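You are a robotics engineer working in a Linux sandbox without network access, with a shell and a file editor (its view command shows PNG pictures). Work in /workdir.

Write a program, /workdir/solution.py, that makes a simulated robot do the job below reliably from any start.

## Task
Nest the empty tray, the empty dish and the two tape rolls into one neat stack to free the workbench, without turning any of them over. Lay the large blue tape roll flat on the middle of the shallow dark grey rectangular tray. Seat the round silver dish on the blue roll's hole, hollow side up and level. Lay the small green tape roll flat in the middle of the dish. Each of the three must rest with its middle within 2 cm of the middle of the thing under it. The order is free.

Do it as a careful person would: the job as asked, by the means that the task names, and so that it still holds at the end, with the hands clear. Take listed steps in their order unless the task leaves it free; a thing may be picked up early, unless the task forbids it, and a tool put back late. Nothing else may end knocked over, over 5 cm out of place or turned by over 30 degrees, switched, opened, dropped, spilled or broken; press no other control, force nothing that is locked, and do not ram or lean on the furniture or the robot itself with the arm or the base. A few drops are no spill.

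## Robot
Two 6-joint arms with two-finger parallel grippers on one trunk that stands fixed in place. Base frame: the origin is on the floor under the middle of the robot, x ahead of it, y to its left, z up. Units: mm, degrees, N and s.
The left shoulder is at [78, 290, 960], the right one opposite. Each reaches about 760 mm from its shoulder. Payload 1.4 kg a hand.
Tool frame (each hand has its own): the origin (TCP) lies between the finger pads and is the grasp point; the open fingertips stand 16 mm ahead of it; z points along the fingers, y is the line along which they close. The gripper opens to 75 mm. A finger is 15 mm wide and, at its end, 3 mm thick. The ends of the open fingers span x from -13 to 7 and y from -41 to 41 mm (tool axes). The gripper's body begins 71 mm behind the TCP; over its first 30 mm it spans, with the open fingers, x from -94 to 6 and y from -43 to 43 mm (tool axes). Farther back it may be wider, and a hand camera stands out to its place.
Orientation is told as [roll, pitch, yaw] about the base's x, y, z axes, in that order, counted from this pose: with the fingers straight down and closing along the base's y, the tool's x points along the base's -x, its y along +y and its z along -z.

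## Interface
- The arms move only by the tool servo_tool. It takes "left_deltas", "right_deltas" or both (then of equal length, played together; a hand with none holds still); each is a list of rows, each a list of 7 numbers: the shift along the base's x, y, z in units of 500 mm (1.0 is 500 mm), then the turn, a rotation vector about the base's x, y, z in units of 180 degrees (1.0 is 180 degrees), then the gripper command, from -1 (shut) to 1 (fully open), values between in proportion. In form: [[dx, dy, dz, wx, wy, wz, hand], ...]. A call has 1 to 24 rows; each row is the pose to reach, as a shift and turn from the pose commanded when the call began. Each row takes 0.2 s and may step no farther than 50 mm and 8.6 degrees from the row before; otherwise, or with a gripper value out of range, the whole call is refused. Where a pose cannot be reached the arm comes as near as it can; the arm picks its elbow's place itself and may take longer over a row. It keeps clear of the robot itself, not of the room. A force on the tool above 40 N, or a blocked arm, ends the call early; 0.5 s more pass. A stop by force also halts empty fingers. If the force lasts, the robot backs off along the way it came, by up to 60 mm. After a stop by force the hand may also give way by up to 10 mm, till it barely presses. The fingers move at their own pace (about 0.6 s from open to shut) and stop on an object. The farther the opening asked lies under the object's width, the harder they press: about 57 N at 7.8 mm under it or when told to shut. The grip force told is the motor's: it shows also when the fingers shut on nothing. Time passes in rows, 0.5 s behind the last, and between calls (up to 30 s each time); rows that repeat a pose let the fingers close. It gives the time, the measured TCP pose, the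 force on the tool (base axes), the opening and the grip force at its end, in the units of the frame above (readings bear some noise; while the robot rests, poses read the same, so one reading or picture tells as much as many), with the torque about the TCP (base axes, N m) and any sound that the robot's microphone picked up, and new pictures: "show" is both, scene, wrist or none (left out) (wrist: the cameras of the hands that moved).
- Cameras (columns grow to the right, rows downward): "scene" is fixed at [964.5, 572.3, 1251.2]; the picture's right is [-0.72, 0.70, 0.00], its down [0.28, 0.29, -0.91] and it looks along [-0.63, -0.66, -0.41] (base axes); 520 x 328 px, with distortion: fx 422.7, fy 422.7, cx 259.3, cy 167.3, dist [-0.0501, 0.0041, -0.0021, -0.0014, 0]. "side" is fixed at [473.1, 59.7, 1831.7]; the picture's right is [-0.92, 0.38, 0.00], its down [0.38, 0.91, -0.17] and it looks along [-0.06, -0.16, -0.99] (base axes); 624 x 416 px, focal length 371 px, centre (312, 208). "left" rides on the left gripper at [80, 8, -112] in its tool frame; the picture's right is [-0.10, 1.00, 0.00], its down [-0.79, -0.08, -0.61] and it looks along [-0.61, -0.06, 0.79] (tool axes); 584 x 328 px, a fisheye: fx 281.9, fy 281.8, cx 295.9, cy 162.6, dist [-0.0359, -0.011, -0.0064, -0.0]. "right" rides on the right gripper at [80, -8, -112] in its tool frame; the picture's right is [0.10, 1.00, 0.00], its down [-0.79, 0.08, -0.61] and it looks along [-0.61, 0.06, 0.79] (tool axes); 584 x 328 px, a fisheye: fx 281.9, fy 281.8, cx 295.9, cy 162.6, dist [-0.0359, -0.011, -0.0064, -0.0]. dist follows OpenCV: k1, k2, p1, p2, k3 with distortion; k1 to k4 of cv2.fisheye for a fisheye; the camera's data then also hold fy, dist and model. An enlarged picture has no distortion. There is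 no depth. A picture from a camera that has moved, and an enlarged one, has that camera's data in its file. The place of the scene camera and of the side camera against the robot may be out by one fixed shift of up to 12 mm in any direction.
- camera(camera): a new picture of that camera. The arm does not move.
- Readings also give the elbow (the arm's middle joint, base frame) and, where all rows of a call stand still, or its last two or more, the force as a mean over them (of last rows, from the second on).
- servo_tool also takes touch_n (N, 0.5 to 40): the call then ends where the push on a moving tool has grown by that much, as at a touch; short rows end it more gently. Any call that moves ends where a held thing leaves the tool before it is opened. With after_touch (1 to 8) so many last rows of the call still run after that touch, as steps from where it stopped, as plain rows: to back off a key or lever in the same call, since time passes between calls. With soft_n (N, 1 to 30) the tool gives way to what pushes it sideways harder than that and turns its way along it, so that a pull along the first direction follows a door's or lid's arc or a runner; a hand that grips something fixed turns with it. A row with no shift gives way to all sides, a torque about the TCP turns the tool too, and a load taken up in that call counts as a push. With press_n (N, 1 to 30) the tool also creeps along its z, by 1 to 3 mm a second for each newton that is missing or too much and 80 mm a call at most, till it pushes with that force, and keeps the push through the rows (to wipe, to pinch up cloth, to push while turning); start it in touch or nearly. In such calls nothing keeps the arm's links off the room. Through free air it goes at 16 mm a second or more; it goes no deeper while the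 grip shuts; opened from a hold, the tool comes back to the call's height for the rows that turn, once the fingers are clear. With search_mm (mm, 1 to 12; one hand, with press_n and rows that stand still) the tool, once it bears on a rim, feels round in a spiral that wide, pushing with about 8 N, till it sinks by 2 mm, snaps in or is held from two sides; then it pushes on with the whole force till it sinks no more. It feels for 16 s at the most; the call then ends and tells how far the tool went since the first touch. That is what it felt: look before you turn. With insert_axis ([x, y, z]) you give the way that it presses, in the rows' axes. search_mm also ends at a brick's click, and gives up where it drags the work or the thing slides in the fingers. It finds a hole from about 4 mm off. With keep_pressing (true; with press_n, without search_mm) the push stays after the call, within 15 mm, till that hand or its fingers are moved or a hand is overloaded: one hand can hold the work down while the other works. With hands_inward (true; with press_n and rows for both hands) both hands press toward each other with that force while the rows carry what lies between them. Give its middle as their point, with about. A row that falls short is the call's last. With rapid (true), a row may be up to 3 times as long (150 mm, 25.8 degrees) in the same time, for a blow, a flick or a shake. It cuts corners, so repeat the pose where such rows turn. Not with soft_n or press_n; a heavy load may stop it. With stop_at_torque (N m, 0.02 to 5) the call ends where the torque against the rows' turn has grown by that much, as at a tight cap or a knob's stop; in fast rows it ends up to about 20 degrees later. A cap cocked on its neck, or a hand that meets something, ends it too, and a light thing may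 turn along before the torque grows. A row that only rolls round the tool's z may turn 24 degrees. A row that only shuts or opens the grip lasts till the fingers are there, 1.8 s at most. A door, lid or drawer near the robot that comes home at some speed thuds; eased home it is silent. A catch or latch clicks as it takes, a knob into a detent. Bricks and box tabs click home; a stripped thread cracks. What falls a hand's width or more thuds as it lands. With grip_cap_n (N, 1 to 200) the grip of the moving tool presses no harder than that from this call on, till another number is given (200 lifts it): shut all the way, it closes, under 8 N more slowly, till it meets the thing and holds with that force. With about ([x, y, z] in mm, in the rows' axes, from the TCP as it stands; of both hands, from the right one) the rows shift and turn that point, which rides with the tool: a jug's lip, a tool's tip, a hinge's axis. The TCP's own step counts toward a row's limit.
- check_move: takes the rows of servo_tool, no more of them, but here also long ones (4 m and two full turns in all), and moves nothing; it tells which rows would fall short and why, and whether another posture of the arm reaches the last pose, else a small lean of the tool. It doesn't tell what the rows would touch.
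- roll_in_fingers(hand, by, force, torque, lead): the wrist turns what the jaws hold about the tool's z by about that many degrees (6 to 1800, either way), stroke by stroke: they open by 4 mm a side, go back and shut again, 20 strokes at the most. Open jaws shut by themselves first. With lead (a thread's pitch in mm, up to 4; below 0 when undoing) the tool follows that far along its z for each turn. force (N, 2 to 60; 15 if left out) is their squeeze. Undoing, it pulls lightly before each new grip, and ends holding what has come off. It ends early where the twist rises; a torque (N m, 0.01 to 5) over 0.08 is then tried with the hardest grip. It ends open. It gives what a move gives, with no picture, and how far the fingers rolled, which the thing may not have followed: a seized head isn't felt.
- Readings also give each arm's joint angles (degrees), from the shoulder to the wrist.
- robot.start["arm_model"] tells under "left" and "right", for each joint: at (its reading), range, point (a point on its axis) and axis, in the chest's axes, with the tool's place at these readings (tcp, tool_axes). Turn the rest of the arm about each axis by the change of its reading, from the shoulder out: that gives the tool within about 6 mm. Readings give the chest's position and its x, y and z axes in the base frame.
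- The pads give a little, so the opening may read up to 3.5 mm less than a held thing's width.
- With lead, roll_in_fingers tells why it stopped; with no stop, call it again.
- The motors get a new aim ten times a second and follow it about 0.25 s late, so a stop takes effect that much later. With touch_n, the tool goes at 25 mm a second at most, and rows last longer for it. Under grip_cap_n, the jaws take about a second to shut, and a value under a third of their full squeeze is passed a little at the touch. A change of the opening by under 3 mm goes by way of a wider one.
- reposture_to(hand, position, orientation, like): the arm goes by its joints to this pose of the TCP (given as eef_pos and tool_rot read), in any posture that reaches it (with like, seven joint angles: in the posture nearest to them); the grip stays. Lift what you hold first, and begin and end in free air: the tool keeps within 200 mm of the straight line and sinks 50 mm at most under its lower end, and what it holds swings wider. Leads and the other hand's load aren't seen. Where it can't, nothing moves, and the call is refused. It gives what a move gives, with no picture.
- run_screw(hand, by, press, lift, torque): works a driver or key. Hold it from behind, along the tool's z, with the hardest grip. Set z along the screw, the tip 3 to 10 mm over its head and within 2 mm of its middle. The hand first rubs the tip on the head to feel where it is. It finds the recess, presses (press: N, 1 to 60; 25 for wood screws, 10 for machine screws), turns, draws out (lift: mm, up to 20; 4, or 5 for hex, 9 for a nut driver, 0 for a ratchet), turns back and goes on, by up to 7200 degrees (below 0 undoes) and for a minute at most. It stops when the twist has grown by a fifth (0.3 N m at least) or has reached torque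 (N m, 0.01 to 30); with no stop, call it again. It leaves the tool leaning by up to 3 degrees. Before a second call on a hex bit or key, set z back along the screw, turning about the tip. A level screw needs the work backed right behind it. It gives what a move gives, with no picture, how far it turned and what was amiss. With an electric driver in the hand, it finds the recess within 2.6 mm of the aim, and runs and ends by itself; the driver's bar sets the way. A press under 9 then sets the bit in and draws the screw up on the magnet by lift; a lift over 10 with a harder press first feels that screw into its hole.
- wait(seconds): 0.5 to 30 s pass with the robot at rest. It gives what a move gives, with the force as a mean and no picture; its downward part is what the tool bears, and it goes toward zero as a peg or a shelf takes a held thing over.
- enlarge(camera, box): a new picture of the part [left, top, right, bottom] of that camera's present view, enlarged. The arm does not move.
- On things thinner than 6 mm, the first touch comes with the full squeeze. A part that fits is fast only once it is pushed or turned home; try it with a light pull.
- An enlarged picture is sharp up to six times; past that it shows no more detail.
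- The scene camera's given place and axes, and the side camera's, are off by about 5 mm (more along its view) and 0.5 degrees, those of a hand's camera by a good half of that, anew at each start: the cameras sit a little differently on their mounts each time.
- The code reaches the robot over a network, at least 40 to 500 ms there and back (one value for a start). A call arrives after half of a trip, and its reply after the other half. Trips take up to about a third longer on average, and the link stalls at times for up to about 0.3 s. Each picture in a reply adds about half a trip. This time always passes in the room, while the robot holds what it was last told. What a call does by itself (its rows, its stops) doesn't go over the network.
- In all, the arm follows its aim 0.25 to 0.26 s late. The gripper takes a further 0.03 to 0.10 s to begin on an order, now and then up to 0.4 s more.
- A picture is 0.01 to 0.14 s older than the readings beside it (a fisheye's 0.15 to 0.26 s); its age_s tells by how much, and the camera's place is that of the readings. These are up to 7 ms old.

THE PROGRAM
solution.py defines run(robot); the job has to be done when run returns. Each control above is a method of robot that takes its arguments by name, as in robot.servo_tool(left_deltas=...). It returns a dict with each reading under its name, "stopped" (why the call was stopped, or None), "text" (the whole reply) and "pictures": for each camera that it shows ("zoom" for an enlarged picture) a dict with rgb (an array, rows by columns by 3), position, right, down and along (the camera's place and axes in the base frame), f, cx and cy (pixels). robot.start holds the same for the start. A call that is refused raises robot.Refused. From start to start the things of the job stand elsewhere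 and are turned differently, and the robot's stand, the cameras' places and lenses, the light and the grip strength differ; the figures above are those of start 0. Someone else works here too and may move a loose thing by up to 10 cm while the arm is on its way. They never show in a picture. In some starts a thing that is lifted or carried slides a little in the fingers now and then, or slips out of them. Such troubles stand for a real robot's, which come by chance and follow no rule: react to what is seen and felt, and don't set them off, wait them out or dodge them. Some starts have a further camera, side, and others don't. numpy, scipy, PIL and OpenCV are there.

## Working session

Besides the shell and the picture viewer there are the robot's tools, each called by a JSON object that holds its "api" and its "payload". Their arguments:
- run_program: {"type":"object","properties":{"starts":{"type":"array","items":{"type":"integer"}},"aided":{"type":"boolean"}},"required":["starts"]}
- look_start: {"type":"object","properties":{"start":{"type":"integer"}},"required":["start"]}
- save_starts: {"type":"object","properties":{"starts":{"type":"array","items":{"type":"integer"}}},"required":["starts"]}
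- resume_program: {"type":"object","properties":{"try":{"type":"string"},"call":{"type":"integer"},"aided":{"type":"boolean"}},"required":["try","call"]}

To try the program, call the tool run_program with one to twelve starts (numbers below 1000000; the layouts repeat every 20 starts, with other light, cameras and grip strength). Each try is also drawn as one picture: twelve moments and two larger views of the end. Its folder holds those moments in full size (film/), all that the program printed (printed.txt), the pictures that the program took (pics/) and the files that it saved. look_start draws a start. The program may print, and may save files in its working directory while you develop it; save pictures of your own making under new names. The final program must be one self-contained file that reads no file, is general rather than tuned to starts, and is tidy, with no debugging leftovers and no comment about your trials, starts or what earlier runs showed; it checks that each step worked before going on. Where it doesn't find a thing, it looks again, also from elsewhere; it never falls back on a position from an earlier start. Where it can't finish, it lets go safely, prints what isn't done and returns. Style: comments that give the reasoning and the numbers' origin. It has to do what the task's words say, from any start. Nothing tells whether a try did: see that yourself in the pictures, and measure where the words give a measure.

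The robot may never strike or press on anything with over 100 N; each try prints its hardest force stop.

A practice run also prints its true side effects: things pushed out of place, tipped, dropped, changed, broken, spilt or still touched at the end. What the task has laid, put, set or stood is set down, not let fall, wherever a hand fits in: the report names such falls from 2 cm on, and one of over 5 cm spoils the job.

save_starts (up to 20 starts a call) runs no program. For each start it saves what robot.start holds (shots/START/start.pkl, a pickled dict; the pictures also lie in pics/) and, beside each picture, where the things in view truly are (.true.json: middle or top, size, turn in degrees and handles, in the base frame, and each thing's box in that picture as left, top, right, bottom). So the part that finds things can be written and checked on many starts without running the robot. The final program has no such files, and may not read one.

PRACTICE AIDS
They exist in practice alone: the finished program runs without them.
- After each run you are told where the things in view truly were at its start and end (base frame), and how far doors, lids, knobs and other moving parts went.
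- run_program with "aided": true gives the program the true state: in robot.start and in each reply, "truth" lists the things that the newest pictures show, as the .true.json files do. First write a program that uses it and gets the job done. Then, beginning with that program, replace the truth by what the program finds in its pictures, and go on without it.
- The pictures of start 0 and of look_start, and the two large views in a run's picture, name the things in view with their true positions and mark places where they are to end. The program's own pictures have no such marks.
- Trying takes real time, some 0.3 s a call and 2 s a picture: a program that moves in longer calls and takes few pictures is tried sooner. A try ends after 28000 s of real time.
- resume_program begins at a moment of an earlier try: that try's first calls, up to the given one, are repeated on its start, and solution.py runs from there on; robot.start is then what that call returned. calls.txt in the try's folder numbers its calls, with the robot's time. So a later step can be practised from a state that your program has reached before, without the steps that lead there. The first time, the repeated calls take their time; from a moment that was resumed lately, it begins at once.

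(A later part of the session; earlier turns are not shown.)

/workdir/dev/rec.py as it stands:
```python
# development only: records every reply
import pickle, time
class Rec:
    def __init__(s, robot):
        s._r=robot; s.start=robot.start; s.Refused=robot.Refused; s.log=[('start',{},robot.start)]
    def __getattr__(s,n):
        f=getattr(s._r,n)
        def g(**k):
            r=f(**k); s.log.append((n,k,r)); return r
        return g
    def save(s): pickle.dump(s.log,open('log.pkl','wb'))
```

```bash
cd /workdir/dev && sed -n 921,1350p main.py
```

```text
        poses = {t: self.where[t] for t in level + pile}
        fit = self.locate(view, poses, within, covariance)
        if len(level) < len(pile):  # the whole pile is easier to find, the level part is truer
            shift = (fit.poses[first].p - known.p) * [1, 1, 0] if fit else np.zeros(3)
            view.cover = self.where | {t: pose.moved(shift) for t, pose in poses.items()}
            fit = self.locate(view, {t: view.cover[t] for t in level}, 10 if fit else within, covariance) or fit
            view.cover = self.where
        if not fit:
            return False
        seen, believed = fit.poses[first], arm.tool
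        lean = swing(UP, seen.R[:, 2])
        off = np.r_[seen.p[2] - known.p[2], lean[:2], turn_of(turn(-lean) @ seen.R @ known.R.T)[2]]
        # The tray's heading shows the hand's, unless someone has moved the tray.
        unmoved = first is TRAY and off[3] ** 2 < 10 * covariance[5, 5] and norm(seen.p - known.p) < 45
        arm.correct(seen.p, off if unmoved else off[:3], fit.spread)
        view.camera = arm.tool @ arm.mount
        self.lay(first, arm.tool @ believed.inv() @ seen, known.p[2])
        self.where.update(carried(poses, first, self.where[first]))
        return True

    def look(self, arm, target, within):
        """Measures target's pile, which may have been moved by so many mm, with the hand's
        camera. Returns whether target is there."""
        view = arm.view(self.where)
        if arm.held:
            self.look_at_load(arm, view)
        pile = self.pile(target)
        if not self.anchor(arm, view, pile, within):
            return False
        if self.flat & set(pile):
            within = 30
        there = {}
        for thing in pile[::-1]:  # then each by itself, from the top down
            pose = self.where[thing]
            if thing not in self.flat:
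                fit = self.locate_loose(view, thing, [pose], within, arm.doubt(pose.p) + doubt(8, 4, 4, 3))
                there[thing] = bool(fit)
                if fit:
                    self.where[thing] = fit.poses[thing] if thing is TRAY else without_spin(fit.poses[thing])
            elif len(pile) > 1 and (fit := view.fit({thing: pose}, doubt(3, 1, 0.5, 1))):
                there[thing] = fit.support > 0.45 or fit.seen < 0.35
                if fit.merit > 0.7 and fit.seen > 0.35:
                    self.lay(thing, fit.poses[thing], pose.p[2])
        return there.get(target, True)

    def judge(self, thing):
        """Decides from its measured pose whether thing lies level, and on what."""
        pose, pile = self.where[thing], self.pile(thing)
        z = max((self.where[t].p[2] + t.seat for t in pile if t in self.flat
                 and self.outside(t, pose.p) < 0 and self.where[t].p[2] < pose.p[2] + 5), default=BENCH)
        if thing is TRAY or len(pile) == 1 and pose.tilt < 12:
            self.lay(thing, pose, BENCH)
        # Caught on the tray's rim, the blue roll leans by 5 degrees or more, the others by 10.
        elif pose.tilt < (3.2 if thing is BLUE else 6) and abs(pose.p[2] - z) < 8:
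            self.lay(thing, pose, z)

    def seat(self, thing):
        """Where the middle of thing's foot belongs."""
        return self.where[UNDER[thing]].p + UNDER[thing].seat * UP

    def seated(self, thing):
        """20 mm off the middle are allowed; 4 of them are kept for the measurement."""
        if not {thing, UNDER[thing]} <= self.flat:
            return False
        off = self.where[thing].p - self.seat(thing)
        return norm(off[:2]) < 16 and abs(off[2]) < 1

    def inspect(self, thing):
        """Measures with an empty hand how thing has come to lie."""
        arm = self.nearest_arm(self.where[thing].p)
        self.overlook(arm, self.where[thing].p, 125)
        if not self.look(arm, thing, 130):
            self.lose(thing)
            raise Setback(f"the {thing.name} is not where it was")
        for member in sorted(set(self.pile(thing)) - self.flat, key=lambda t: (t is not TRAY, self.where[t].p[2])):
            self.judge(member)

    # ---- choosing poses

    def gap(self, points, but):
        return min((t.gap(*(pose.inv() @ points).T).min() for t, pose in self.where.items()
                    if t is not but), default=100)

    def pose_cost(self, arm, thing, at, tool, opening):
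        """How awkward it is to hold thing, lying at at, with this tool pose; inf if it can't be."""
        if arm.posture(tool)[0] > 1.7:  # out of the question, whatever the joints' offsets
            return np.inf
        strain = max(arm.strain(tool), arm.strain(drawn_out(tool, 28)))
        if strain > 1:
            return np.inf
        points = tool @ HAND.points(opening)
        gap = self.gap(points, thing)
        # Tall things may stand behind the work, so the hand's body keeps to the near side.
        behind = (tool @ HAND.body)[:, 0].max() - at.p[0] - 60
        if gap < 0 or points[:, 2].min() < BENCH + 1 or behind > 60:
            return np.inf
        # Poses like one at which the hand was blocked before are shunned.
        tried = sum(np.exp(-norm((tool - pose) / np.repeat((100, 15), 3)) ** 2) for pose in arm.blocked)
        return (2 * strain ** 2 + 3 * strain ** 8 + 3 * ramp(gap, 12, 0) ** 2
                + 2 * ramp(behind, 0, 60) ** 2 + 2 * tried)

    def best_heading(self, arm, thing, at, hold, opening, near=None):
        """(cost, heading) of the best way round to have thing at at, held with the grasp hold."""
        options = []
        for heading in range(-176, 180, 8):
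            cost = self.pose_cost(arm, thing, at, spun(at, heading) @ hold, opening)
            options.append((cost + 0.3 * (abs(heading - (near or 0)) / 120) ** 2, heading))
        return min(options)

    def best_landing(self, arm, thing, point, hold, near):
        """The same for setting it down at point."""
        for lean in sorted({0, thing.grip.give}):
            at = Pose(point + np.radians(lean) * thing.foot * UP, arm.leaned(point, lean))
            cost, heading = self.best_heading(arm, thing, at, hold, thing.grip.release, near)
            if cost < np.inf:
                break
        return cost + 1.5 * lean, heading

    def opening_for(self, thing):
        return thing.grip.opening if len(self.pile(thing)) == 1 else thing.grip.release

    def plan_with(self, arm, hold, thing, start, goal):
        """The plan for one arm and grasp; its cost is that of both ends."""
        cost, heading = self.best_heading(arm, thing, start, hold, self.opening_for(thing))
        if cost < np.inf:
            cost += self.best_landing(arm, thing, goal, hold, heading)[0]
        # The camera looks down best with the hand nearly upright.
        tilt = np.degrees(np.arcsin(hold.R[0, 2]))
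        return Plan(cost + ((tilt - 10) / 30) ** 2, arm, hold, heading, goal)

    def plan(self, thing, start, goal):
        """The best arm and grasp to take thing from the pose start to the point goal, or None."""
        sides = (-1, 1) if thing.grip.radius else (1,)
        tilts = (*range(-30, 31, 10), *range(34, 55, 4))
        best = min((self.plan_with(arm, grasp(thing, side, tilt), thing, start, goal)
                    for arm, side, tilt in itertools.product(self.arms, sides, tilts)), key=lambda p: p.cost)
        return best if best.cost < np.inf else None

    def free_spots(self, thing, near):
        """Points on the bench with room for thing, the best first: bare wood, and near."""
        spots = box(range(340, 641, 20), range(-300, 301, 20), (BENCH,))
        disc = np.concatenate([r * thing.radius * Round.out[::3] for r in (0.3, 0.7, 1, 1.3)])
        bare = np.max([sample(view.colours["wood"], view.project(spots[:, None] + disc))
                       for view in self.views], axis=0).mean(1)
        spots = spots[np.argsort(norm((spots - near)[:, :2]) + 3000 * (1 - bare))]
        return [spot for spot in spots if self.has_room(thing, spot, 30)]

    def has_room(self, thing, point, margin):
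        return all(t is thing or self.outside(t, point) > thing.radius + margin for t in self.where)

    def lift_needed(self, arm, tool, opening):
        """How much higher the hand and its load must be to pass safely over everything."""
        points, margin = HAND.points(opening), CLEAR
        if arm.held:
            margin = 20 + 8 * arm.held.weight  # the arm's height is known by now, but for its sag
            load = arm.held.corners()[::3]
            points = np.r_[points, arm.grip @ load, arm.grip @ (load * [0.4, 0.4, 1])]
        points = tool @ points
        floor = np.full(len(points), BENCH)
        for thing, pose in self.where.items():
            over = thing.outside(*(pose.inv() @ np.c_[points[:, :2], floor]).T[:2]) < 20
            floor[over] = np.maximum(floor[over], (pose @ thing.corners())[:, 2].max())
        return (floor + margin - points[:, 2]).max()

    def vantage(self, arm, tool, things, opening):
        """A clear pose near tool, turned the same way, from which the camera sees the things."""
        view = arm.masked_view(Pose(), opening)
        if arm.held:
            view.hide(arm.grip @ arm.held.corners())
        room = ramp(cv2.distanceTransform(view.free.astype(np.uint8), cv2.DIST_L2, 3), 0, 25)
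        eye = tool @ arm.mount.p + 60 * UP
        outlines = [self.where[t] @ np.concatenate([e[0] for e in t.edges(self.where[t].inv() @ eye)])
                    for t in things]
        out = arm.outward(tool.p)
        options = []
        for back, aside in itertools.product(range(-20, 141, 20), range(-80, 81, 20)):
            low = tool.moved(aside * np.cross(UP, out) - back * out)
            if low.p[0] > tool.p[0] + 15:  # tall things may stand behind the work
                continue
            if arm.held is GREEN and 0 < np.hypot(back, aside) < 110:  # on the rim it would tumble
                continue
            least = self.lift_needed(arm, low, opening)
            for more in (0,) if arm.held else (0, 20, 45):  # a load is kept low
                pose = low.moved((max(least, 0) + more) * UP)
                share = np.mean([np.sqrt(sample(room, view.project(pose.inv() @ o)[None])).mean()
                                 for o in outlines])
                options.append((share - norm(pose.p - tool.p) / 500
                                - 5 * max(0, arm.strain(pose) - 0.88), pose))
        return max(options, key=lambda o: o[0])[1]

    # ---- acting

    def travel(self, arm, goal, opening):
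        """Takes the hand to goal over everything on the way, with the other arm out of it."""
        for other in self.arms:
            if other is not arm:
                self.park(other)
        arm.parked = False
        self.fly(arm, goal, opening)
        arm.settle(arm.within_reach(goal), 6)

    def fly(self, arm, goal, opening):
        """Goes straight to goal, but higher wherever something lies under the way or just beside it."""
        if not arm.held:
            arm.opening = opening
        path = [arm.tool] + [arm.within_reach(pose) for pose in between(arm.tool, goal, 25)]
        need = [pose.p[2] + self.lift_needed(arm, pose, opening) for pose in path]
        raised = [pose.moved(max(0, max(need[max(i - 1, 0):i + 2]) - pose.p[2]) * UP)
                  for i, pose in enumerate(path)]
        arm.follow(raised + [goal], 30 if arm.held else 40)

    def park(self, arm):
        """Beside its own shoulder, clear of the other arm and of the bench."""
        if not arm.parked:
            sign = np.sign(arm.base[1])
            self.fly(arm, Pose(arm.base + [190, sign * 130, 20], turn(sign * 20 * UP) @ DOWN), 75)
            arm.parked = True

    def pick(self, thing, plan):
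        """Grips and lifts thing. The jaws' opening and then the camera tell whether it is held."""
        arm, grip = plan.arm, thing.grip
        opening = self.opening_for(thing)

        def target():
            return spun(self.where[thing], plan.heading) @ plan.grasp

        def look(within):
            before = self.where[thing].p
            if not self.look(arm, thing, within):
                self.lose(thing)
                raise Setback(f"the {thing.name} is not where it was")
            if norm(self.where[thing].p - before) > min(within / 2, 25):
                raise Setback(f"the {thing.name} lies elsewhere than planned")

        self.travel(arm, self.vantage(arm, target(), self.pile(thing), opening), opening)
        look(130)
        if self.plan_with(arm, plan.grasp, thing, self.where[thing], plan.goal).cost > plan.cost + 1.2:
            raise Setback(f"the {arm.side} arm reaches less far than planned")
        arm.follow([drawn_out(target(), grip.depth + 28)], 20)
        # The readings' error changes on the way down, so the aim is checked with the fingertips
        # just over the thing and again round it.
        for by in (grip.depth + 8, 0):
            arm.ease(drawn_out(target(), by), -way_out(target()), 12 if by else 8)
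            for _ in range(3):
                look(30)
                if norm(arm.tool.p - drawn_out(target(), by).p) < 3.5:
                    break
                arm.settle(drawn_out(target(), by), 2)
        arm.set_opening(0)
        arm.held, arm.grip = thing, arm.tool.inv() @ spun(self.where.pop(thing), plan.heading)
        arm.slipped = False
        self.flat.discard(thing)
        # The pads give by up to 3.5 mm, and a flat finger bridges a hollow wall by as much.
        if not -6 < arm.width - grip.width < 9:
            raise Setback(f"the fingers do not hold the {thing.name}")
        arm.follow([arm.tool.moved(24 * UP)], 10)
        self.look_at_load(arm, arm.view(self.where))

    def placing_pose(self, arm, plan, heading, point):
        """The tool pose that has the load level with its foot at point, as it sits in the
        fingers now. At the end of the reach the load leans a little instead."""
        R = turn(heading * UP) @ plan.grasp.R
        R = turn(swing(R @ arm.grip.R[:, 2], UP)) @ R
        options = []
        for lean in range(arm.held.grip.give + 1):
            leaned = arm.leaned(point, lean) @ R
            tool = Pose(point + np.radians(lean) * arm.held.foot * UP - leaned @ arm.grip.p, leaned)
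            options.append((max(arm.strain(tool), 0.88), lean, tool))
        return min(options)[2]

    def approach(self, arm, tool, under):
        """Carries the load towards tool until the camera shows the thing it is to lie on. If
        that has been moved out of sight, it looks from farther back and from either side."""
        pose = self.vantage(arm, tool, [under], arm.width)
        out = arm.outward(pose.p)
        for back, aside in ((0, 0), (60, 0), (40, 70), (40, -70)):
            self.travel(arm, pose.moved(back * (0.5 * UP - out) + aside * np.cross(UP, out)), arm.width)
            if self.look(arm, under, 130):
                return
        self.unchecked.append(under)
        raise Setback(f"the {under.name} is not seen where it was")

    def place(self, thing, plan):
        """Centres the load by camera just over its seat, lowers it and lets go once it is down."""
        arm, under = plan.arm, UNDER[thing]
        hover = under.height - under.seat + 8  # 8 mm over the rim

        def target(height):
            return self.placing_pose(arm, plan, heading, self.seat(thing) + height * UP)

        def miss():
            return arm.tool @ arm.grip.p - self.seat(thing)

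        for _ in range(4):
            before = self.seat(thing)
            cost, heading = self.best_landing(arm, thing, before, plan.grasp, plan.heading)
            if cost == np.inf:
                raise Setback(f"this grip does not reach the {under.name}")
            self.approach(arm, target(0), under)
            if norm(self.seat(thing) - before) > 25:
                continue
            arm.follow([target(hover + 12)], 15)
            arm.ease(target(hover), -UP, 6)
            for _ in range(4):
                seen = self.look(arm, under, 30)
                if not (seen and 2.5 < norm(miss()[:2]) < 15):
                    break
                arm.settle(target(hover), 1.8)
            if not seen or norm(miss()[:2]) > 8:
                continue
            arm.ease(target(-0.5), -UP, 4)
            lowest = (arm.tool @ arm.grip @ thing.corners())[:, 2].min()
            if lowest - self.seat(thing)[2] < 4:  # on a rim it would be 10 mm too high
                self.let_go(arm)
                return
            arm.follow([arm.tool.moved(hover * UP)], 10)
        raise Setback(f"the {thing.name} would not go down on the {under.name}")

    def let_go(self, arm):
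        """Opens no wider than needed and slides the fingers out; the thing is then due for a look."""
        thing = arm.held
        self.where[thing] = without_spin(arm.tool @ arm.grip)
        self.unchecked.append(thing)
        arm.held = None
        arm.set_opening(thing.grip.release)
        arm.follow([drawn_out(arm.tool, thing.grip.depth + 16)], 8)

    def set_down(self, plan, spots):
        """Puts the load on the bench, at the first of these spots that the grip reaches."""
        arm = plan.arm
        for spot in spots:
            cost, heading = self.best_landing(arm, arm.held, spot, plan.grasp, plan.heading)
            if cost < np.inf:
                self.travel(arm, self.placing_pose(arm, plan, heading, spot + CLEAR * UP), arm.width)
                break
        # The bench is not measured here, so the hand sinks until its reading stops following.
        arm.ease(arm.tool.moved(-100 * UP), -UP)
        arm.follow([arm.tool.moved(UP)])
        self.let_go(arm)

    def shift(self, thing, plan, spot=None):
        """Takes thing to its seat, or to spot on the bench. The hand ends empty in any case."""
        origin = np.array([*self.where[thing].p[:2], BENCH])
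        try:
            self.pick(thing, plan)
            if spot is None:
                self.place(thing, plan)
            else:
                self.set_down(plan, [spot])
        except Setback:
            self.recover(thing, plan, origin)
            raise

    def recover(self, thing, plan, origin):
        """Sets down what the hand still holds, or notes where it was lost, and rises."""
        arm = plan.arm
        for _ in range(3):
            if arm.held and not arm.slipped and arm.width > thing.grip.width - 6:
                try:
                    self.set_down(plan, [origin] * self.has_room(thing, origin, 5) + self.free_spots(thing, origin))
                    return
                except Setback as setback:
                    print(f"While setting the {thing.name} down: {setback}")
        if arm.held:
            self.last[thing], arm.held = arm.tool @ arm.grip, None
            arm.set_opening(thing.grip.release)
        arm.follow([drawn_out(arm.tool, 30)], 10)

    def step(self, thing):
        """Brings thing nearer to being seated."""
        goal = self.seat(thing)
        later = STACK[STACK.index(thing) + 1:]
        cover = [t for t in later if self.outside(t, goal) < thing.radius - 5
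                 or self.overlap(t, thing) and self.where[t].p[2] > self.where[thing].p[2]]
        options = []
        if cover:
            thing = max(cover, key=lambda t: self.where[t].p[2])
        elif plan := self.plan(thing, self.where[thing], goal):
            options.append((plan.cost, plan, None))
        # If it is in the way, or no one grip reaches both ends well, it goes where both arms reach.
        if not options or plan.cost > 4.5:
            for spot in self.free_spots(thing, np.array([500, 0, BENCH]))[:40:4]:
                first = self.plan(thing, self.where[thing], spot)
                second = first if cover or not first else self.plan(thing, Pose(spot), goal)
                if second:
                    options.append((max(first.cost, second.cost) + 2, first, spot))
                if len(options) == 4:
                    break
        if not options:
            self.unchecked += [thing, TRAY]  # a closer look may show more room
            raise Setback(f"no grip takes the {thing.name} where it has to go")
        self.shift(thing, *min(options, key=lambda o: o[0])[1:])

    def undone(self):
        return [thing for thing in UNDER if not self.seated(thing)]

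    def run(self):
        for thing in STACK:
            if pose := self.scan(thing, 0.8):  # what is less sure is sought with more care
                self.lay(thing, pose, BENCH)
        for _ in range(16):  # four rounds do the job; the rest are for slips and moved things
            try:
                for _ in range(2):  # the second search knows the arms' errors from the first
                    self.find_missing()
                if self.missing():
                    print("Not found: " + ", ".join(thing.name for thing in self.missing()))
                    break
                while self.unchecked:
                    self.inspect(self.unchecked.pop())
                if not self.undone():
                    break
                self.step(self.undone()[0])
            except Setback as setback:
                print(f"Looking again: {setback}")
        for arm in self.arms:
            try:
                self.park(arm)
            except Setback as setback:
                print(f"The {arm.side} arm is not parked: {setback}")
        for thing in self.undone():
            print(f"Not done: the {thing.name} is not seated on the {UNDER[thing].name}.")
        if not self.undone():
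            print("The stack is complete.")


def run(robot):
    Job(robot).run()
```

```bash
cd /workdir && ls runs/025_start212; sed -n 70,126p runs/025_start212/moves.txt | cut -c1-220; echo ...; sed -n 155,185p runs/025_start212/moves.txt | cut -c1-220
```

```text
calls.txt
diag.txt
film
film.png
log.pkl
moves.txt
o006.png
o008.png
o010.png
o012.png
o014.png
o016.png
o019.png
o021.png
o023.png
o026.png
o028.png
o031.png
o035.png
o039.png
o041.png
o044.png
o059.png
o063.png
o067.png
o071.png
o074.png
o076.png
o080.png
o085.png
o090.png
o095.png
o105.png
o110.png
o112.png
o116.png
o118.png
o121.png
o139.png
o141.png
o145.png
o149.png
o154.png
o157.png
o159.png
o163.png
o168.png
o173.png
o178.png
o199.png
o201.png
o206.png
o213.png
o216.png
o218.png
o223.png
o228.png
o233.png
o245.png
o247.png
o253.png
o259.png
o262.png
o264.png
o267.png
o273.png
o275.png
o279.png
o283.png
o286.png
o288.png
o292.png
o304.png
pics
printed.txt
snaps.pkl
solution.py
102 l place by [0.0 0.0 18.0] miss [-6.4 2.7 -6.2 0.6 1.5 0.0] st 0.99 [-0.1 -0.0 -0.1 0.0 0.0 0.1] 
103 l fly by [2.8 87.6 21.3] miss [-3.5 0.2 -5.1 0.2 1.2 -0.0] st 0.61 [-0.0 -0.1 -0.2 -0.1 0.0 0.2] 
104 l settle by [3.5 -0.2 5.1] miss [0.6 -0.1 -0.4 -0.1 -0.1 0.0] st 0.61 [-0.0 -0.1 -0.2 -0.1 0.0 0.2] 
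106 l place by [-1.4 -87.2 -6.3] miss [-19.6 9.4 3.8 -0.4 -1.0 -0.4] st 1.03 [-0.0 -0.1 -0.0 -0.0 0.1 0.1] 
107 l ease by [19.6 -9.4 -6.0] miss [-24.9 11.6 -8.2 0.3 0.9 -0.1] st 1.02 [-0.0 -0.3 -0.0 -0.2 0.1 0.1] 
108 l ease by [24.9 -11.6 -1.6] miss [-19.5 10.4 2.0 -0.0 0.1 0.1] st 1.03 [-0.0 -0.3 0.0 -0.3 0.1 0.1] 
109 l ease by [19.5 -10.4 -2.0] miss [-19.8 9.2 -4.5 0.0 0.2 -0.0] st 1.02 [-0.0 -0.4 0.1 -0.2 0.1 0.1] 
111 l fly by [-5.5 68.4 26.2] miss [2.5 1.4 3.1 -0.3 -0.3 0.4] st 0.77 [-0.1 -0.4 0.1 -0.2 0.2 0.2] 
113 l place by [23.6 -78.9 -10.0] miss [-31.0 13.5 -5.6 0.2 0.9 -0.1] st 1.03 [-0.1 -0.5 0.0 -0.2 0.2 0.2] 
114 l ease by [31.0 -13.5 -6.0] miss [-24.8 10.8 2.6 -0.4 -0.5 -0.1] st 1.02 [-0.1 -0.5 0.1 -0.1 0.2 0.2] 
115 l ease by [24.8 -10.8 -3.0] miss [-27.5 14.1 -6.0 0.2 0.5 0.1] st 1.02 [-0.1 -0.7 0.1 -0.0 0.2 0.2] 
117 l fly by [3.8 65.3 27.9] miss [2.7 0.3 5.0 -0.2 -0.5 0.2] st 0.78 [-0.1 -0.6 0.2 -0.0 0.2 0.3] 
119 l place by [23.1 -78.9 -11.4] miss [-31.6 15.8 -9.4 0.4 0.9 -0.3] st 1.01 [-0.1 -0.8 0.1 -0.0 0.2 0.2] 
120 l ease by [31.6 -15.8 -2.6] miss [-29.3 14.8 0.0 0.2 0.5 -0.2] st 1.03 [-0.1 -0.7 0.0 -0.1 0.2 0.2] 
122 l fly by [-144.4 -140.1 6.3] miss [1.7 -3.7 7.7 -1.1 -0.5 -0.5] st 0.52 [-0.1 -0.5 0.1 -0.0 0.4 0.1] 
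123 l settle by [-1.7 3.7 -7.7] miss [-0.0 0.0 0.7 0.0 -0.3 0.1] st 0.51 [-0.1 -0.5 0.1 -0.0 0.4 0.1] 
124 l ease by [0.0 0.0 -5.0] miss [-0.4 0.3 -0.4 0.3 0.2 0.2] st 0.49 [-0.1 -0.5 0.1 -0.1 0.4 0.1] 
125 l ease by [0.4 -0.3 -5.0] miss [1.1 -1.0 1.9 -0.2 -0.2 0.1] st 0.46 [-0.1 -0.5 0.2 -0.1 0.4 0.1] 
126 l ease by [-1.1 1.0 -5.0] miss [0.1 0.3 -0.2 -0.0 -0.1 0.1] st 0.44 [-0.1 -0.5 0.2 -0.1 0.4 0.1] 
127 l ease by [-0.1 -0.3 -5.0] miss [-1.1 0.4 0.9 -0.1 -0.1 0.0] st 0.44 [-0.1 -0.5 0.1 -0.1 0.4 0.1] 
128 l ease by [1.1 -0.4 -5.0] miss [0.2 -2.3 1.3 -0.7 -0.2 -0.3] st 0.45 [-0.1 -0.4 0.1 -0.0 0.4 0.1] 
129 l ease by [-0.2 2.3 -5.0] miss [1.0 0.4 1.7 -0.1 -0.2 0.0] st 0.45 [-0.1 -0.4 0.1 -0.0 0.4 0.1] 
130 l ease by [-1.0 -0.4 -5.0] miss [0.2 -0.6 1.9 -0.0 -0.1 -0.1] st 0.44 [-0.1 -0.4 0.1 -0.0 0.4 0.1] 
131 l ease by [-0.2 0.6 -5.0] miss [1.4 -1.7 4.8 -0.3 -0.6 -0.0] st 0.42 [-0.1 -0.4 0.1 0.0 0.4 0.1] 
132 l ease by [-1.4 1.7 -5.0] miss [1.9 -0.8 4.2 -0.3 -0.7 0.1] st 0.41 [-0.1 -0.3 0.1 0.0 0.3 0.1] 
133 l ease by [-1.9 0.8 -5.0] miss [2.2 0.0 4.6 -0.3 -0.5 0.1] st 0.41 [-0.1 -0.3 0.1 0.0 0.3 0.1] 
134 l set_down by [0.0 0.0 1.0] miss [-1.0 -1.1 -0.3 -0.0 -0.1 -0.0] st 0.41 [-0.1 -0.3 0.1 0.0 0.3 0.1] 
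136 l let_go by [-0.1 -0.3 36.0] miss [-1.2 1.7 -2.6 0.2 0.2 -0.1] st 0.53 [-0.1 -0.2 -0.0 0.1 0.3 0.1] 
137 l fly by [-44.9 94.9 68.3] miss [0.2 -0.3 6.1 -0.2 -0.4 0.1] st 0.89 [-0.1 -0.1 0.2 -0.1 0.3 0.1] 
138 l settle by [-0.2 0.3 -6.1] miss [0.5 -0.1 0.3 0.1 -0.3 -0.1] st 0.88 [-0.1 -0.1 0.1 -0.0 0.3 0.1] 
140 l fly by [13.4 -152.3 -81.2] miss [-3.5 1.4 2.2 0.1 0.2 -0.3] st 0.30 [-0.0 0.0 -0.0 -0.0 0.3 0.1] 
142 l pick by [33.0 53.7 21.0] miss [-1.2 1.1 -2.5 0.4 0.1 0.2] st 0.00 [-0.0 0.0 -0.1 -0.0 0.2 0.1] 
143 l ease by [1.2 -1.1 -12.0] miss [0.3 -1.9 5.6 -0.7 -0.7 -0.1] st 0.00 [-0.0 0.1 -0.2 0.1 0.2 0.1] 
144 l ease by [-0.3 1.9 -11.1] miss [-0.9 1.0 -4.2 0.3 0.3 0.0] st 0.00 [-0.0 0.1 -0.2 0.1 0.2 0.1] 
146 l settle by [2.2 1.5 3.9] miss [-0.3 0.1 -2.7 0.3 0.1 0.1] st 0.00 [-0.0 0.0 -0.2 0.1 0.2 0.1] 
147 l settle by [0.3 -0.1 2.7] miss [0.2 1.0 -1.7 -0.2 0.2 -0.1] st 0.00 [-0.0 0.0 -0.2 0.1 0.2 0.1] 
148 l settle by [-0.2 -1.0 1.7] miss [-0.2 0.8 -1.5 0.0 -0.1 0.0] st 0.00 [-0.0 0.0 -0.2 0.2 0.2 0.1] 
150 l ease by [-0.2 -1.7 -8.0] miss [1.1 -2.6 7.5 -0.7 -0.6 -0.1] st 0.00 [-0.0 0.1 -0.2 0.2 0.2 0.1] 
151 l ease by [-1.1 2.6 -8.0] miss [-0.4 -0.5 -1.3 0.1 -0.0 -0.1] st 0.00 [-0.0 0.1 -0.2 0.2 0.2 0.1] 
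152 l ease by [0.4 0.5 -8.0] miss [1.0 1.4 -0.3 0.3 0.3 0.1] st 0.00 [-0.0 0.1 -0.2 0.1 0.2 0.1] 
153 l ease by [-1.0 -1.4 -7.9] miss [-0.6 0.6 0.4 0.4 0.3 -0.0] st 0.00 [-0.0 0.1 -0.1 -0.0 0.2 0.1] 
156 l pick by [0.0 0.0 24.0] miss [-0.9 -0.5 -3.0 0.1 0.4 -0.0] st 0.00 [-0.0 -0.0 -0.1 -0.1 0.2 0.1] 
158 l fly by [177.5 212.0 26.1] miss [-1.1 0.6 -1.0 -0.1 -0.1 0.3] st 0.54 [-0.0 0.1 -0.3 0.1 0.2 0.2] 
160 l place by [-1.2 -86.2 -11.6] miss [0.0 1.6 5.6 -0.4 -0.7 0.0] st 1.02 [-0.1 0.1 -0.1 0.2 0.2 0.2] 
161 l ease by [-0.0 -1.6 -6.0] miss [-4.3 2.2 -6.1 0.2 0.6 -0.0] st 1.02 [-0.1 -0.1 -0.1 0.1 0.2 0.2] 
162 l ease by [4.3 -2.2 -5.4] miss [-1.2 1.3 0.2 0.1 0.2 0.1] st 1.02 [-0.1 -0.1 -0.0 0.1 0.2 0.2] 
164 l settle by [6.0 -5.0 1.6] miss [-7.2 2.5 -3.0 0.1 0.0 0.1] st 1.03 [-0.1 -0.2 0.1 0.1 0.2 0.2] 
165 l settle by [7.2 -2.5 3.0] miss [-7.1 2.8 -2.9 0.1 0.0 0.1] st 1.02 [-0.1 -0.3 0.1 0.2 0.2 0.2] 
166 l settle by [7.1 -2.8 2.9] miss [-6.8 2.5 -1.5 -0.1 0.0 -0.0] st 1.03 [-0.1 -0.4 0.2 0.2 0.2 0.2] 
167 l settle by [6.8 -2.5 1.5] miss [-9.4 3.7 -13.2 0.2 0.7 -0.0] st 1.03 [-0.1 -0.5 0.1 0.3 0.2 0.2] 
169 l settle by [6.9 -1.9 13.3] miss [-12.2 5.0 -9.6 0.4 1.3 0.1] st 1.03 [-0.1 -0.6 0.0 0.1 0.2 0.2] 
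170 l settle by [12.2 -5.0 9.6] miss [-13.8 5.6 -13.0 0.6 1.5 0.1] st 1.02 [-0.0 -0.8 -0.1 0.1 0.2 0.3] 
171 l settle by [13.8 -5.6 13.0] miss [-11.5 5.3 -4.4 0.3 0.7 0.2] st 1.02 [-0.0 -0.8 -0.1 -0.0 0.2 0.3] 
172 l settle by [11.5 -5.3 4.4] miss [-9.7 4.1 3.5 0.0 -0.0 0.2] st 1.03 [-0.0 -0.7 -0.1 -0.1 0.2 0.3] 
174 l settle by [7.4 -2.8 -6.3] miss [-10.4 5.2 -8.0 0.3 0.9 -0.1] st 1.01 [-0.0 -0.8 -0.1 -0.2 0.2 0.3] 
175 l settle by [10.4 -5.2 8.0] miss [-7.0 2.6 1.0 -0.2 -0.2 -0.0] st 1.03 [-0.0 -0.8 -0.1 -0.1 0.2 0.3] 
176 l settle by [7.0 -2.6 -1.0] miss [-10.9 4.8 -5.5 0.4 0.8 0.1] st 1.01 [-0.0 -0.8 -0.1 -0.2 0.2 0.3] 
...
210 l ease by [0.9 -0.1 -4.6] miss [0.5 0.2 1.6 0.1 0.0 0.0] st 0.00 [0.0 -0.1 -0.3 0.2 0.1 0.0] 
211 l ease by [-0.5 -0.2 -1.6] miss [0.4 -0.4 1.9 -0.0 -0.0 -0.0] st 0.00 [0.0 -0.1 -0.3 0.1 0.1 0.0] 
212 l ease by [-0.4 0.4 -1.9] miss [0.2 -0.1 -1.4 -0.0 -0.0 -0.0] st 0.00 [0.0 -0.1 -0.3 0.1 0.1 0.0] 
215 l pick by [0.0 0.0 24.0] miss [0.8 -3.1 -2.3 -0.2 0.2 -0.4] st 0.00 [0.0 -0.2 -0.2 0.1 0.1 0.0] 
217 l fly by [175.4 219.0 27.5] miss [0.9 2.2 1.7 -0.2 -0.2 0.1] st 0.61 [-0.1 -0.2 -0.3 0.1 0.2 0.0] 
219 l place by [-15.0 -79.5 -15.3] miss [-0.9 0.5 4.2 -0.2 0.0 0.0] st 0.60 [-0.1 0.0 -0.4 0.1 0.2 0.1] 
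220 l ease by [0.9 -0.5 -6.0] miss [0.8 -0.5 0.9 -0.3 -0.3 -0.0] st 0.60 [-0.1 0.0 -0.4 0.2 0.2 0.1] 
221 l ease by [-0.8 0.5 -6.0] miss [-0.1 0.0 0.7 -0.0 0.0 0.1] st 0.59 [-0.1 0.0 -0.4 0.2 0.2 0.1] 
222 l ease by [0.1 -0.0 -5.9] miss [-0.7 -0.5 -1.8 -0.0 0.0 -0.0] st 0.57 [-0.1 0.0 -0.4 0.2 0.2 0.1] 
224 l settle by [1.1 -2.8 1.4] miss [-0.5 0.1 -2.5 0.1 0.3 -0.1] st 0.66 [-0.1 -0.0 -0.4 0.2 0.3 0.1] 
225 l settle by [0.5 -0.1 2.5] miss [1.0 -1.0 2.4 0.1 0.0 -0.0] st 0.65 [-0.1 -0.1 -0.3 0.1 0.3 0.1] 
226 l settle by [-1.0 1.0 -2.4] miss [1.2 -0.4 1.8 0.1 0.0 -0.0] st 0.63 [-0.1 -0.1 -0.2 0.1 0.3 0.1] 
227 l settle by [-1.2 0.4 -1.8] miss [-1.3 0.1 -4.0 0.1 0.0 -0.0] st 0.62 [-0.1 -0.1 -0.3 0.1 0.3 0.1] 
229 l settle by [2.7 -0.1 4.5] miss [1.9 -0.9 5.6 -0.6 -0.6 0.1] st 0.72 [-0.1 -0.0 -0.3 0.2 0.3 0.1] 
230 l settle by [-1.9 0.9 -5.6] miss [-0.7 1.8 -3.8 0.5 0.8 0.1] st 0.72 [-0.1 -0.1 -0.3 0.1 0.3 0.1] 
231 l settle by [0.7 -1.8 3.8] miss [-0.7 0.5 -4.0 0.2 0.4 -0.0] st 0.71 [-0.1 -0.1 -0.3 0.1 0.3 0.1] 
232 l settle by [0.7 -0.5 4.0] miss [-0.7 -0.3 -2.9 0.1 0.4 0.1] st 0.70 [-0.1 -0.2 -0.2 0.1 0.3 0.1] 
234 l ease by [1.1 -0.1 -4.0] miss [2.2 -0.4 4.4 -0.3 -0.6 -0.0] st 0.68 [-0.1 -0.1 -0.2 0.1 0.3 0.1] 
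235 l ease by [-2.2 0.4 -4.0] miss [-1.4 0.7 -2.2 0.3 0.5 -0.0] st 0.68 [-0.1 -0.2 -0.2 0.1 0.3 0.1] 
236 l ease by [1.4 -0.7 -4.0] miss [-1.1 0.0 1.1 0.2 0.3 -0.0] st 0.67 [-0.1 -0.1 -0.2 -0.0 0.3 0.1] 
237 l ease by [1.1 -0.0 -4.0] miss [-1.5 0.1 -3.2 0.1 0.3 -0.0] st 0.66 [-0.1 -0.1 -0.2 -0.0 0.3 0.1] 
239 l let_go by [0.3 0.3 36.0] miss [2.3 -0.8 -0.3 -0.0 -0.2 -0.1] st 0.75 [-0.1 -0.3 -0.1 -0.1 0.3 0.1] 
240 l fly by [-131.4 98.4 65.4] miss [1.0 -0.5 10.2 -0.4 -1.4 -0.2] st 0.90 [-0.1 -0.1 -0.2 -0.0 0.2 0.0] 
241 l settle by [-1.0 0.5 -10.2] miss [0.3 -0.6 6.5 -0.1 -0.6 -0.2] st 0.91 [-0.1 -0.0 -0.1 -0.0 0.2 0.0] 
242 l settle by [-0.3 0.6 -6.5] miss [-2.8 1.1 -7.8 0.4 0.9 -0.2] st 0.89 [-0.1 -0.0 -0.2 0.0 0.2 0.0] 
243 l settle by [2.8 -1.1 7.8] miss [2.3 0.4 8.3 -0.5 -0.9 0.5] st 0.91 [-0.1 -0.0 -0.1 -0.0 0.2 0.0] 
244 l settle by [-2.3 -0.4 -8.3] miss [-1.6 0.2 -3.8 0.1 0.4 0.1] st 0.89 [-0.1 -0.0 -0.2 0.0 0.2 0.1] 
246 l fly by [1.4 210.1 -71.9] miss [1.3 1.8 3.5 0.4 -0.5 0.0] st 0.00 [-0.1 0.1 -0.1 -0.0 0.1 0.0] 
248 l pick by [3.7 -33.5 7.9] miss [0.2 -0.1 -4.9 -0.1 0.8 -0.2] st 0.00 [-0.1 -0.0 -0.0 -0.1 0.1 -0.0] 
249 l ease by [2.1 -7.9 -9.1] miss [0.1 -0.7 -0.5 -0.1 -0.2 0.0] st 0.00 [-0.1 -0.0 -0.1 0.0 0.1 -0.0] 
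250 l ease by [0.5 -1.2 -2.7] miss [0.1 0.0 1.7 -0.0 -0.2 -0.2] st 0.00 [-0.1 0.0 -0.1 -0.0 0.1 -0.0] 
```

```bash
cd /workdir && cat dev/hook.py; grep -h found runs/025_*/diag.txt | cut -c1-100
```

```text
# development wrapper: diagnostics around main.py
import sys, time, traceback
import numpy as np, cv2
import main as M
from rec import Rec
N={M.TRAY:'antistatic tray',M.BLUE:'masking tape',M.DISH:'screw dish',M.GREEN:'insulating tape'}
def f(v): return '['+' '.join('%.1f'%x for x in np.ravel(v))+']'
def run(robot):
    R=Rec(robot)
    import os
    if os.path.exists('/workdir/dev/noside'): R.start=dict(R.start,pictures={k:v for k,v in R.start['pictures'].items() if k!='side'})
    out=open('diag.txt','w')
    def P(*a): print(len(R.log)-1,*a,file=out,flush=True)
    def truth(t):
        for x in R.log[-1][2].get('truth',[]):
            if x['name']==N[t]: return 'T%s z%d t%s'%(f(x['centre'][:2]),x['foot_top_z'][0],x.get('tilt'))
        return ''
    def draw(arm,items):
        v=M.View(arm.picture,arm.tool@arm.mount); im=arm.picture['rgb'][:,:,::-1].copy()
        for t,p in items:
            for e in t.edges(p.inv()@v.camera.p):
                for u in v.project(p@e[0]): cv2.circle(im,tuple((u*8).round().astype(int)),6,(0,0,255),-1,cv2.LINE_AA,3)
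        cv2.imwrite('o%03d.png'%(len(R.log)-1),im)
    def wrap(cls,name,after=None,before=None):
        g=getattr(cls,name); g=getattr(g,'orig',g)
        def w(s,*a,**k):
            if before: before(s,*a,**k)
            r=g(s,*a,**k)
            if after: after(s,r,*a,**k)
            return r
        w.orig=g; setattr(cls,name,w)
    fits=[]
    wrap(M.Job,'locate',lambda s,x,view,guess,*a,**k:fits.append(('+'.join(t.name[:1] for t in guess),x)))
    def look(s,ok,arm,target,within):
        d=lambda t,p:'%s %s t%.1f %s'%(t.name[:2],f(p.p),p.tilt,truth(t))
        P(' look',arm.side[0],'F' if within>50 else 'C','' if ok else 'NO','de'+f((arm.tool-arm._t0)[2:]),' '.join('%s:%s'%(n,'%d/%d/%.1f'%(x.support*100,x.seen*100,x.surprise) if x else '-') for n,x in fits),'|',d(target,s.where[target]),('| H '+d(arm.held,arm.tool@arm.grip)) if arm.held else '')
        draw(arm,[(t,s.where[t]) for t in s.pile(target)]+([(arm.held,arm.tool@arm.grip)] if arm.held else []))
    snaps=[]
    def snap(s,arm,target,doubt,*a):
        fits.clear(); arm._t0=arm.tool; pp=lambda p:p and (p.p.copy(),p.R.copy())
        snaps.append(dict(call=len(R.log),side=arm.side,target=target.name,fresh=doubt>50,P=arm.spread,offsets=arm.offsets,where={t.name:pp(p) for t,p in s.where.items()},flat=[t.name for t in s.flat],mount=pp(arm.mount),held=arm.held and arm.held.name,grip=pp(arm.grip)))
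    wrap(M.Job,'look',look,snap)
    def load(s,r,arm,view):
        x=arm.masked_view(arm.tool,arm.width).fit({arm.held:arm.tool@arm.grip},M.doubt(1,1,1,1))
        P('  load',f(arm.grip.p),f(arm.grip.R[:,2]*57.3),'w',arm.width,'s%.2f v%.2f'%(x.support,x.seen) if x else ''); draw(arm,[(arm.held,arm.tool@arm.grip)])
    wrap(M.Job,'look_at_load',load)
    wrap(M.Arm,'view',lambda s,r,c:draw(s,[]))
    wrap(M.Job,'scan',lambda s,r,t,*a:P('scan',t.name[:2],r and f(r.p),truth(t)))
    wrap(M.Job,'survey',lambda s,r,*a:P('survey',f(a),{t.name[:2]:f(p.p)+'t%.0f'%p.tilt+truth(t) for t,p in s.where.items() if t not in s.flat}))
    wrap(M.Job,'shift',before=lambda s,t,p,spot=None:P('SHIFT',t.name,p.arm.side,'cost %.1f'%p.cost,'lean',f(M.angles(p.grasp.R)),'at',f(p.grasp.p),'head',p.heading,spot))
    wrap(M.Job,'let_go',before=lambda s,arm:P(' let go',f(M.angles(arm.tool.R)),'strain %.2f'%arm.posture(arm.reading)[0],'trim',f((arm.aim-arm.reading)[:3]),'F',R.log[-1][2].get(arm.side+'_wrist_force')))
    mv=open('moves.txt','w')
    def fb(s,poses,*a): s._from=s.tool
    wrap(M.Arm,'follow',lambda s,r,poses,*a:print(len(R.log)-1,s.side[0],sys._getframe(2).f_code.co_name,'by',f((poses[-1]-s._from)[:3]),'miss',f(s.tool-poses[-1]),'st %.2f'%s.posture(s.aim)[0],f(s.sag),'OUT' if 'out of reach' in R.log[-1][2]['text'] else '',file=mv,flush=True),fb)
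    def sb(s,*a): Exception.__init__(s,*a); P('SETBACK',*a)
    M.Setback.__init__=sb
    send0=getattr(M.Arm.send,'orig',M.Arm.send); M.Arm.send=send0
    if os.path.exists('/workdir/dev/drop'):
        J=[]; wrap(M.Job,'run',before=lambda s:J.append(s))
        rng=np.random.default_rng(int(abs(sum(R.start['left_eef_pos']))*10))
        todo={t:rng.uniform(25,110) for t in M.UNDER}; todo[M.GREEN]=rng.choice([15,125,150])
        def send(s,aims,show='none'):
            t=s.held
            if t in todo and M.UNDER[t] in J[0].where:
                k=[i for i,a in enumerate(aims) if M.norm((a@s.grip.p-J[0].seat(t))[:2])<todo[t]]
                if k:
                    send0(s,aims[:k[0]+1]); P('DROP',t.name,'%.0f'%todo.pop(t))
                    s.opening=min(75,t.grip.width+25); send0(s,[s.aim]*4); s.slipped=True
                    raise M.Setback('dropped')
            return send0(s,aims,show)
        send.orig=send0; M.Arm.send=send
    rng2=np.random.default_rng(int(abs(sum(R.start['right_eef_pos']))*10)); done=set()
    def fool(s,thing,plan):
        if thing in done or not os.path.exists('/workdir/dev/fool'): return
        done.add(thing); pile=s.pile(M.TRAY); a=rng2.uniform(0,6.28); d=rng2.uniform(30,100)
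        v=d*np.array([np.cos(a),np.sin(a),0]); o=plan.arm.outward(s.where[M.TRAY].p)
        if s.best_landing(plan.arm,thing,s.seat(thing)+v,plan.grasp,plan.heading)[0]==np.inf: v=-v
        s.where.update(M.carried({t:s.where[t] for t in pile},M.TRAY,s.where[M.TRAY].moved(v,[0,0,rng2.uniform(-25,25)]))); P('FOOL',f(v))
    wrap(M.Job,'place',before=fool)
    if os.path.exists('/workdir/dev/blind'):
        o=M.Job.scan.orig; M.Job.scan=lambda s,t,l:None; M.Job.scan.orig=o
    wrap(M.Job,'locate_loose',lambda s,x,view,t,g,w,c:w==200 and x and P('   found',t.name,f(x.poses[t].p),'%d/%d/%.1f'%(x.support*100,x.seen*100,x.surprise),truth(t)))
    t0=time.process_time()
    try: M.run(R)
    except Exception as e: traceback.print_exc(file=out); print('CRASH',repr(e)[:200])
    finally: P('cpu %.0f'%(time.process_time()-t0)); R.save(); import pickle; pickle.dump(snaps,open('snaps.pkl','wb'))
6    found dish [489.7 385.6 763.1] 87/92/1.6 T[504.0 396.0] z780 t0
6    found tray [491.4 106.3 775.3] 100/100/1.4 T[490.0 120.0] z780 t0
10    found green roll [528.2 -3.7 763.3] 81/93/1.4 T[541.0 -15.0] z780 t0
16    found blue roll [584.8 -151.7 763.1] 71/94/1.2 T[591.0 -165.0] z780 t0
85    found dish [509.4 319.9 780.4] 84/83/0.5 T[510.0 317.0] z780 t0
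6    found dish [384.2 413.8 778.3] 89/87/0.4 T[384.0 416.0] z780 t0
6    found tray [397.7 95.3 777.5] 97/100/1.3 T[386.0 100.0] z780 t0
10    found green roll [426.6 -55.5 781.5] 96/66/0.8 T[420.0 -45.0] z780 t0
12    found blue roll [609.5 -126.7 784.5] 79/58/1.9 T[599.0 -122.0] z780 t0
6    found dish [470.6 349.2 783.9] 87/95/0.8 T[464.0 343.0] z780 t0
10    found green roll [362.4 -119.2 785.8] 79/100/2.3 T[353.0 -117.0] z780 t0
10    found tray [403.8 60.0 777.6] 94/90/1.0 T[394.0 67.0] z780 t0
12    found blue roll [595.4 -136.2 782.5] 92/67/1.1 T[579.0 -133.0] z780 t0
6    found dish [496.7 338.4 791.4] 79/93/1.1 T[484.0 317.0] z780 t0
16    found tray [616.0 -58.5 789.7] 100/84/2.1 T[575.0 -55.0] z780 t0
18    found green roll [416.4 -295.0 789.8] 90/48/1.1 T[383.0 -259.0] z780 t0
28    found blue roll [663.7 -328.8 785.7] 96/100/0.7 T[654.0 -340.0] z780 t0
6    found dish [569.1 210.8 786.2] 88/57/0.8 T[555.0 204.0] z780 t0
10    found green roll [444.7 36.3 783.8] 97/100/0.9 T[439.0 44.0] z780 t0
12    found tray [707.6 38.6 783.0] 97/87/0.8 T[694.0 34.0] z780 t0
16    found blue roll [672.0 -197.5 788.4] 82/100/0.7 T[654.0 -200.0] z780 t0
6    found dish [384.2 270.5 781.1] 88/79/0.6 T[373.0 267.0] z780 t0
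10    found tray [373.7 37.7 781.5] 91/78/1.5 T[366.0 54.0] z780 t0
14    found green roll [368.2 -180.5 791.7] 97/96/1.3 T[369.0 -153.0] z780 t0
14    found blue roll [498.5 -196.0 796.0] 72/91/1.3 T[498.0 -162.0] z780 t0
```

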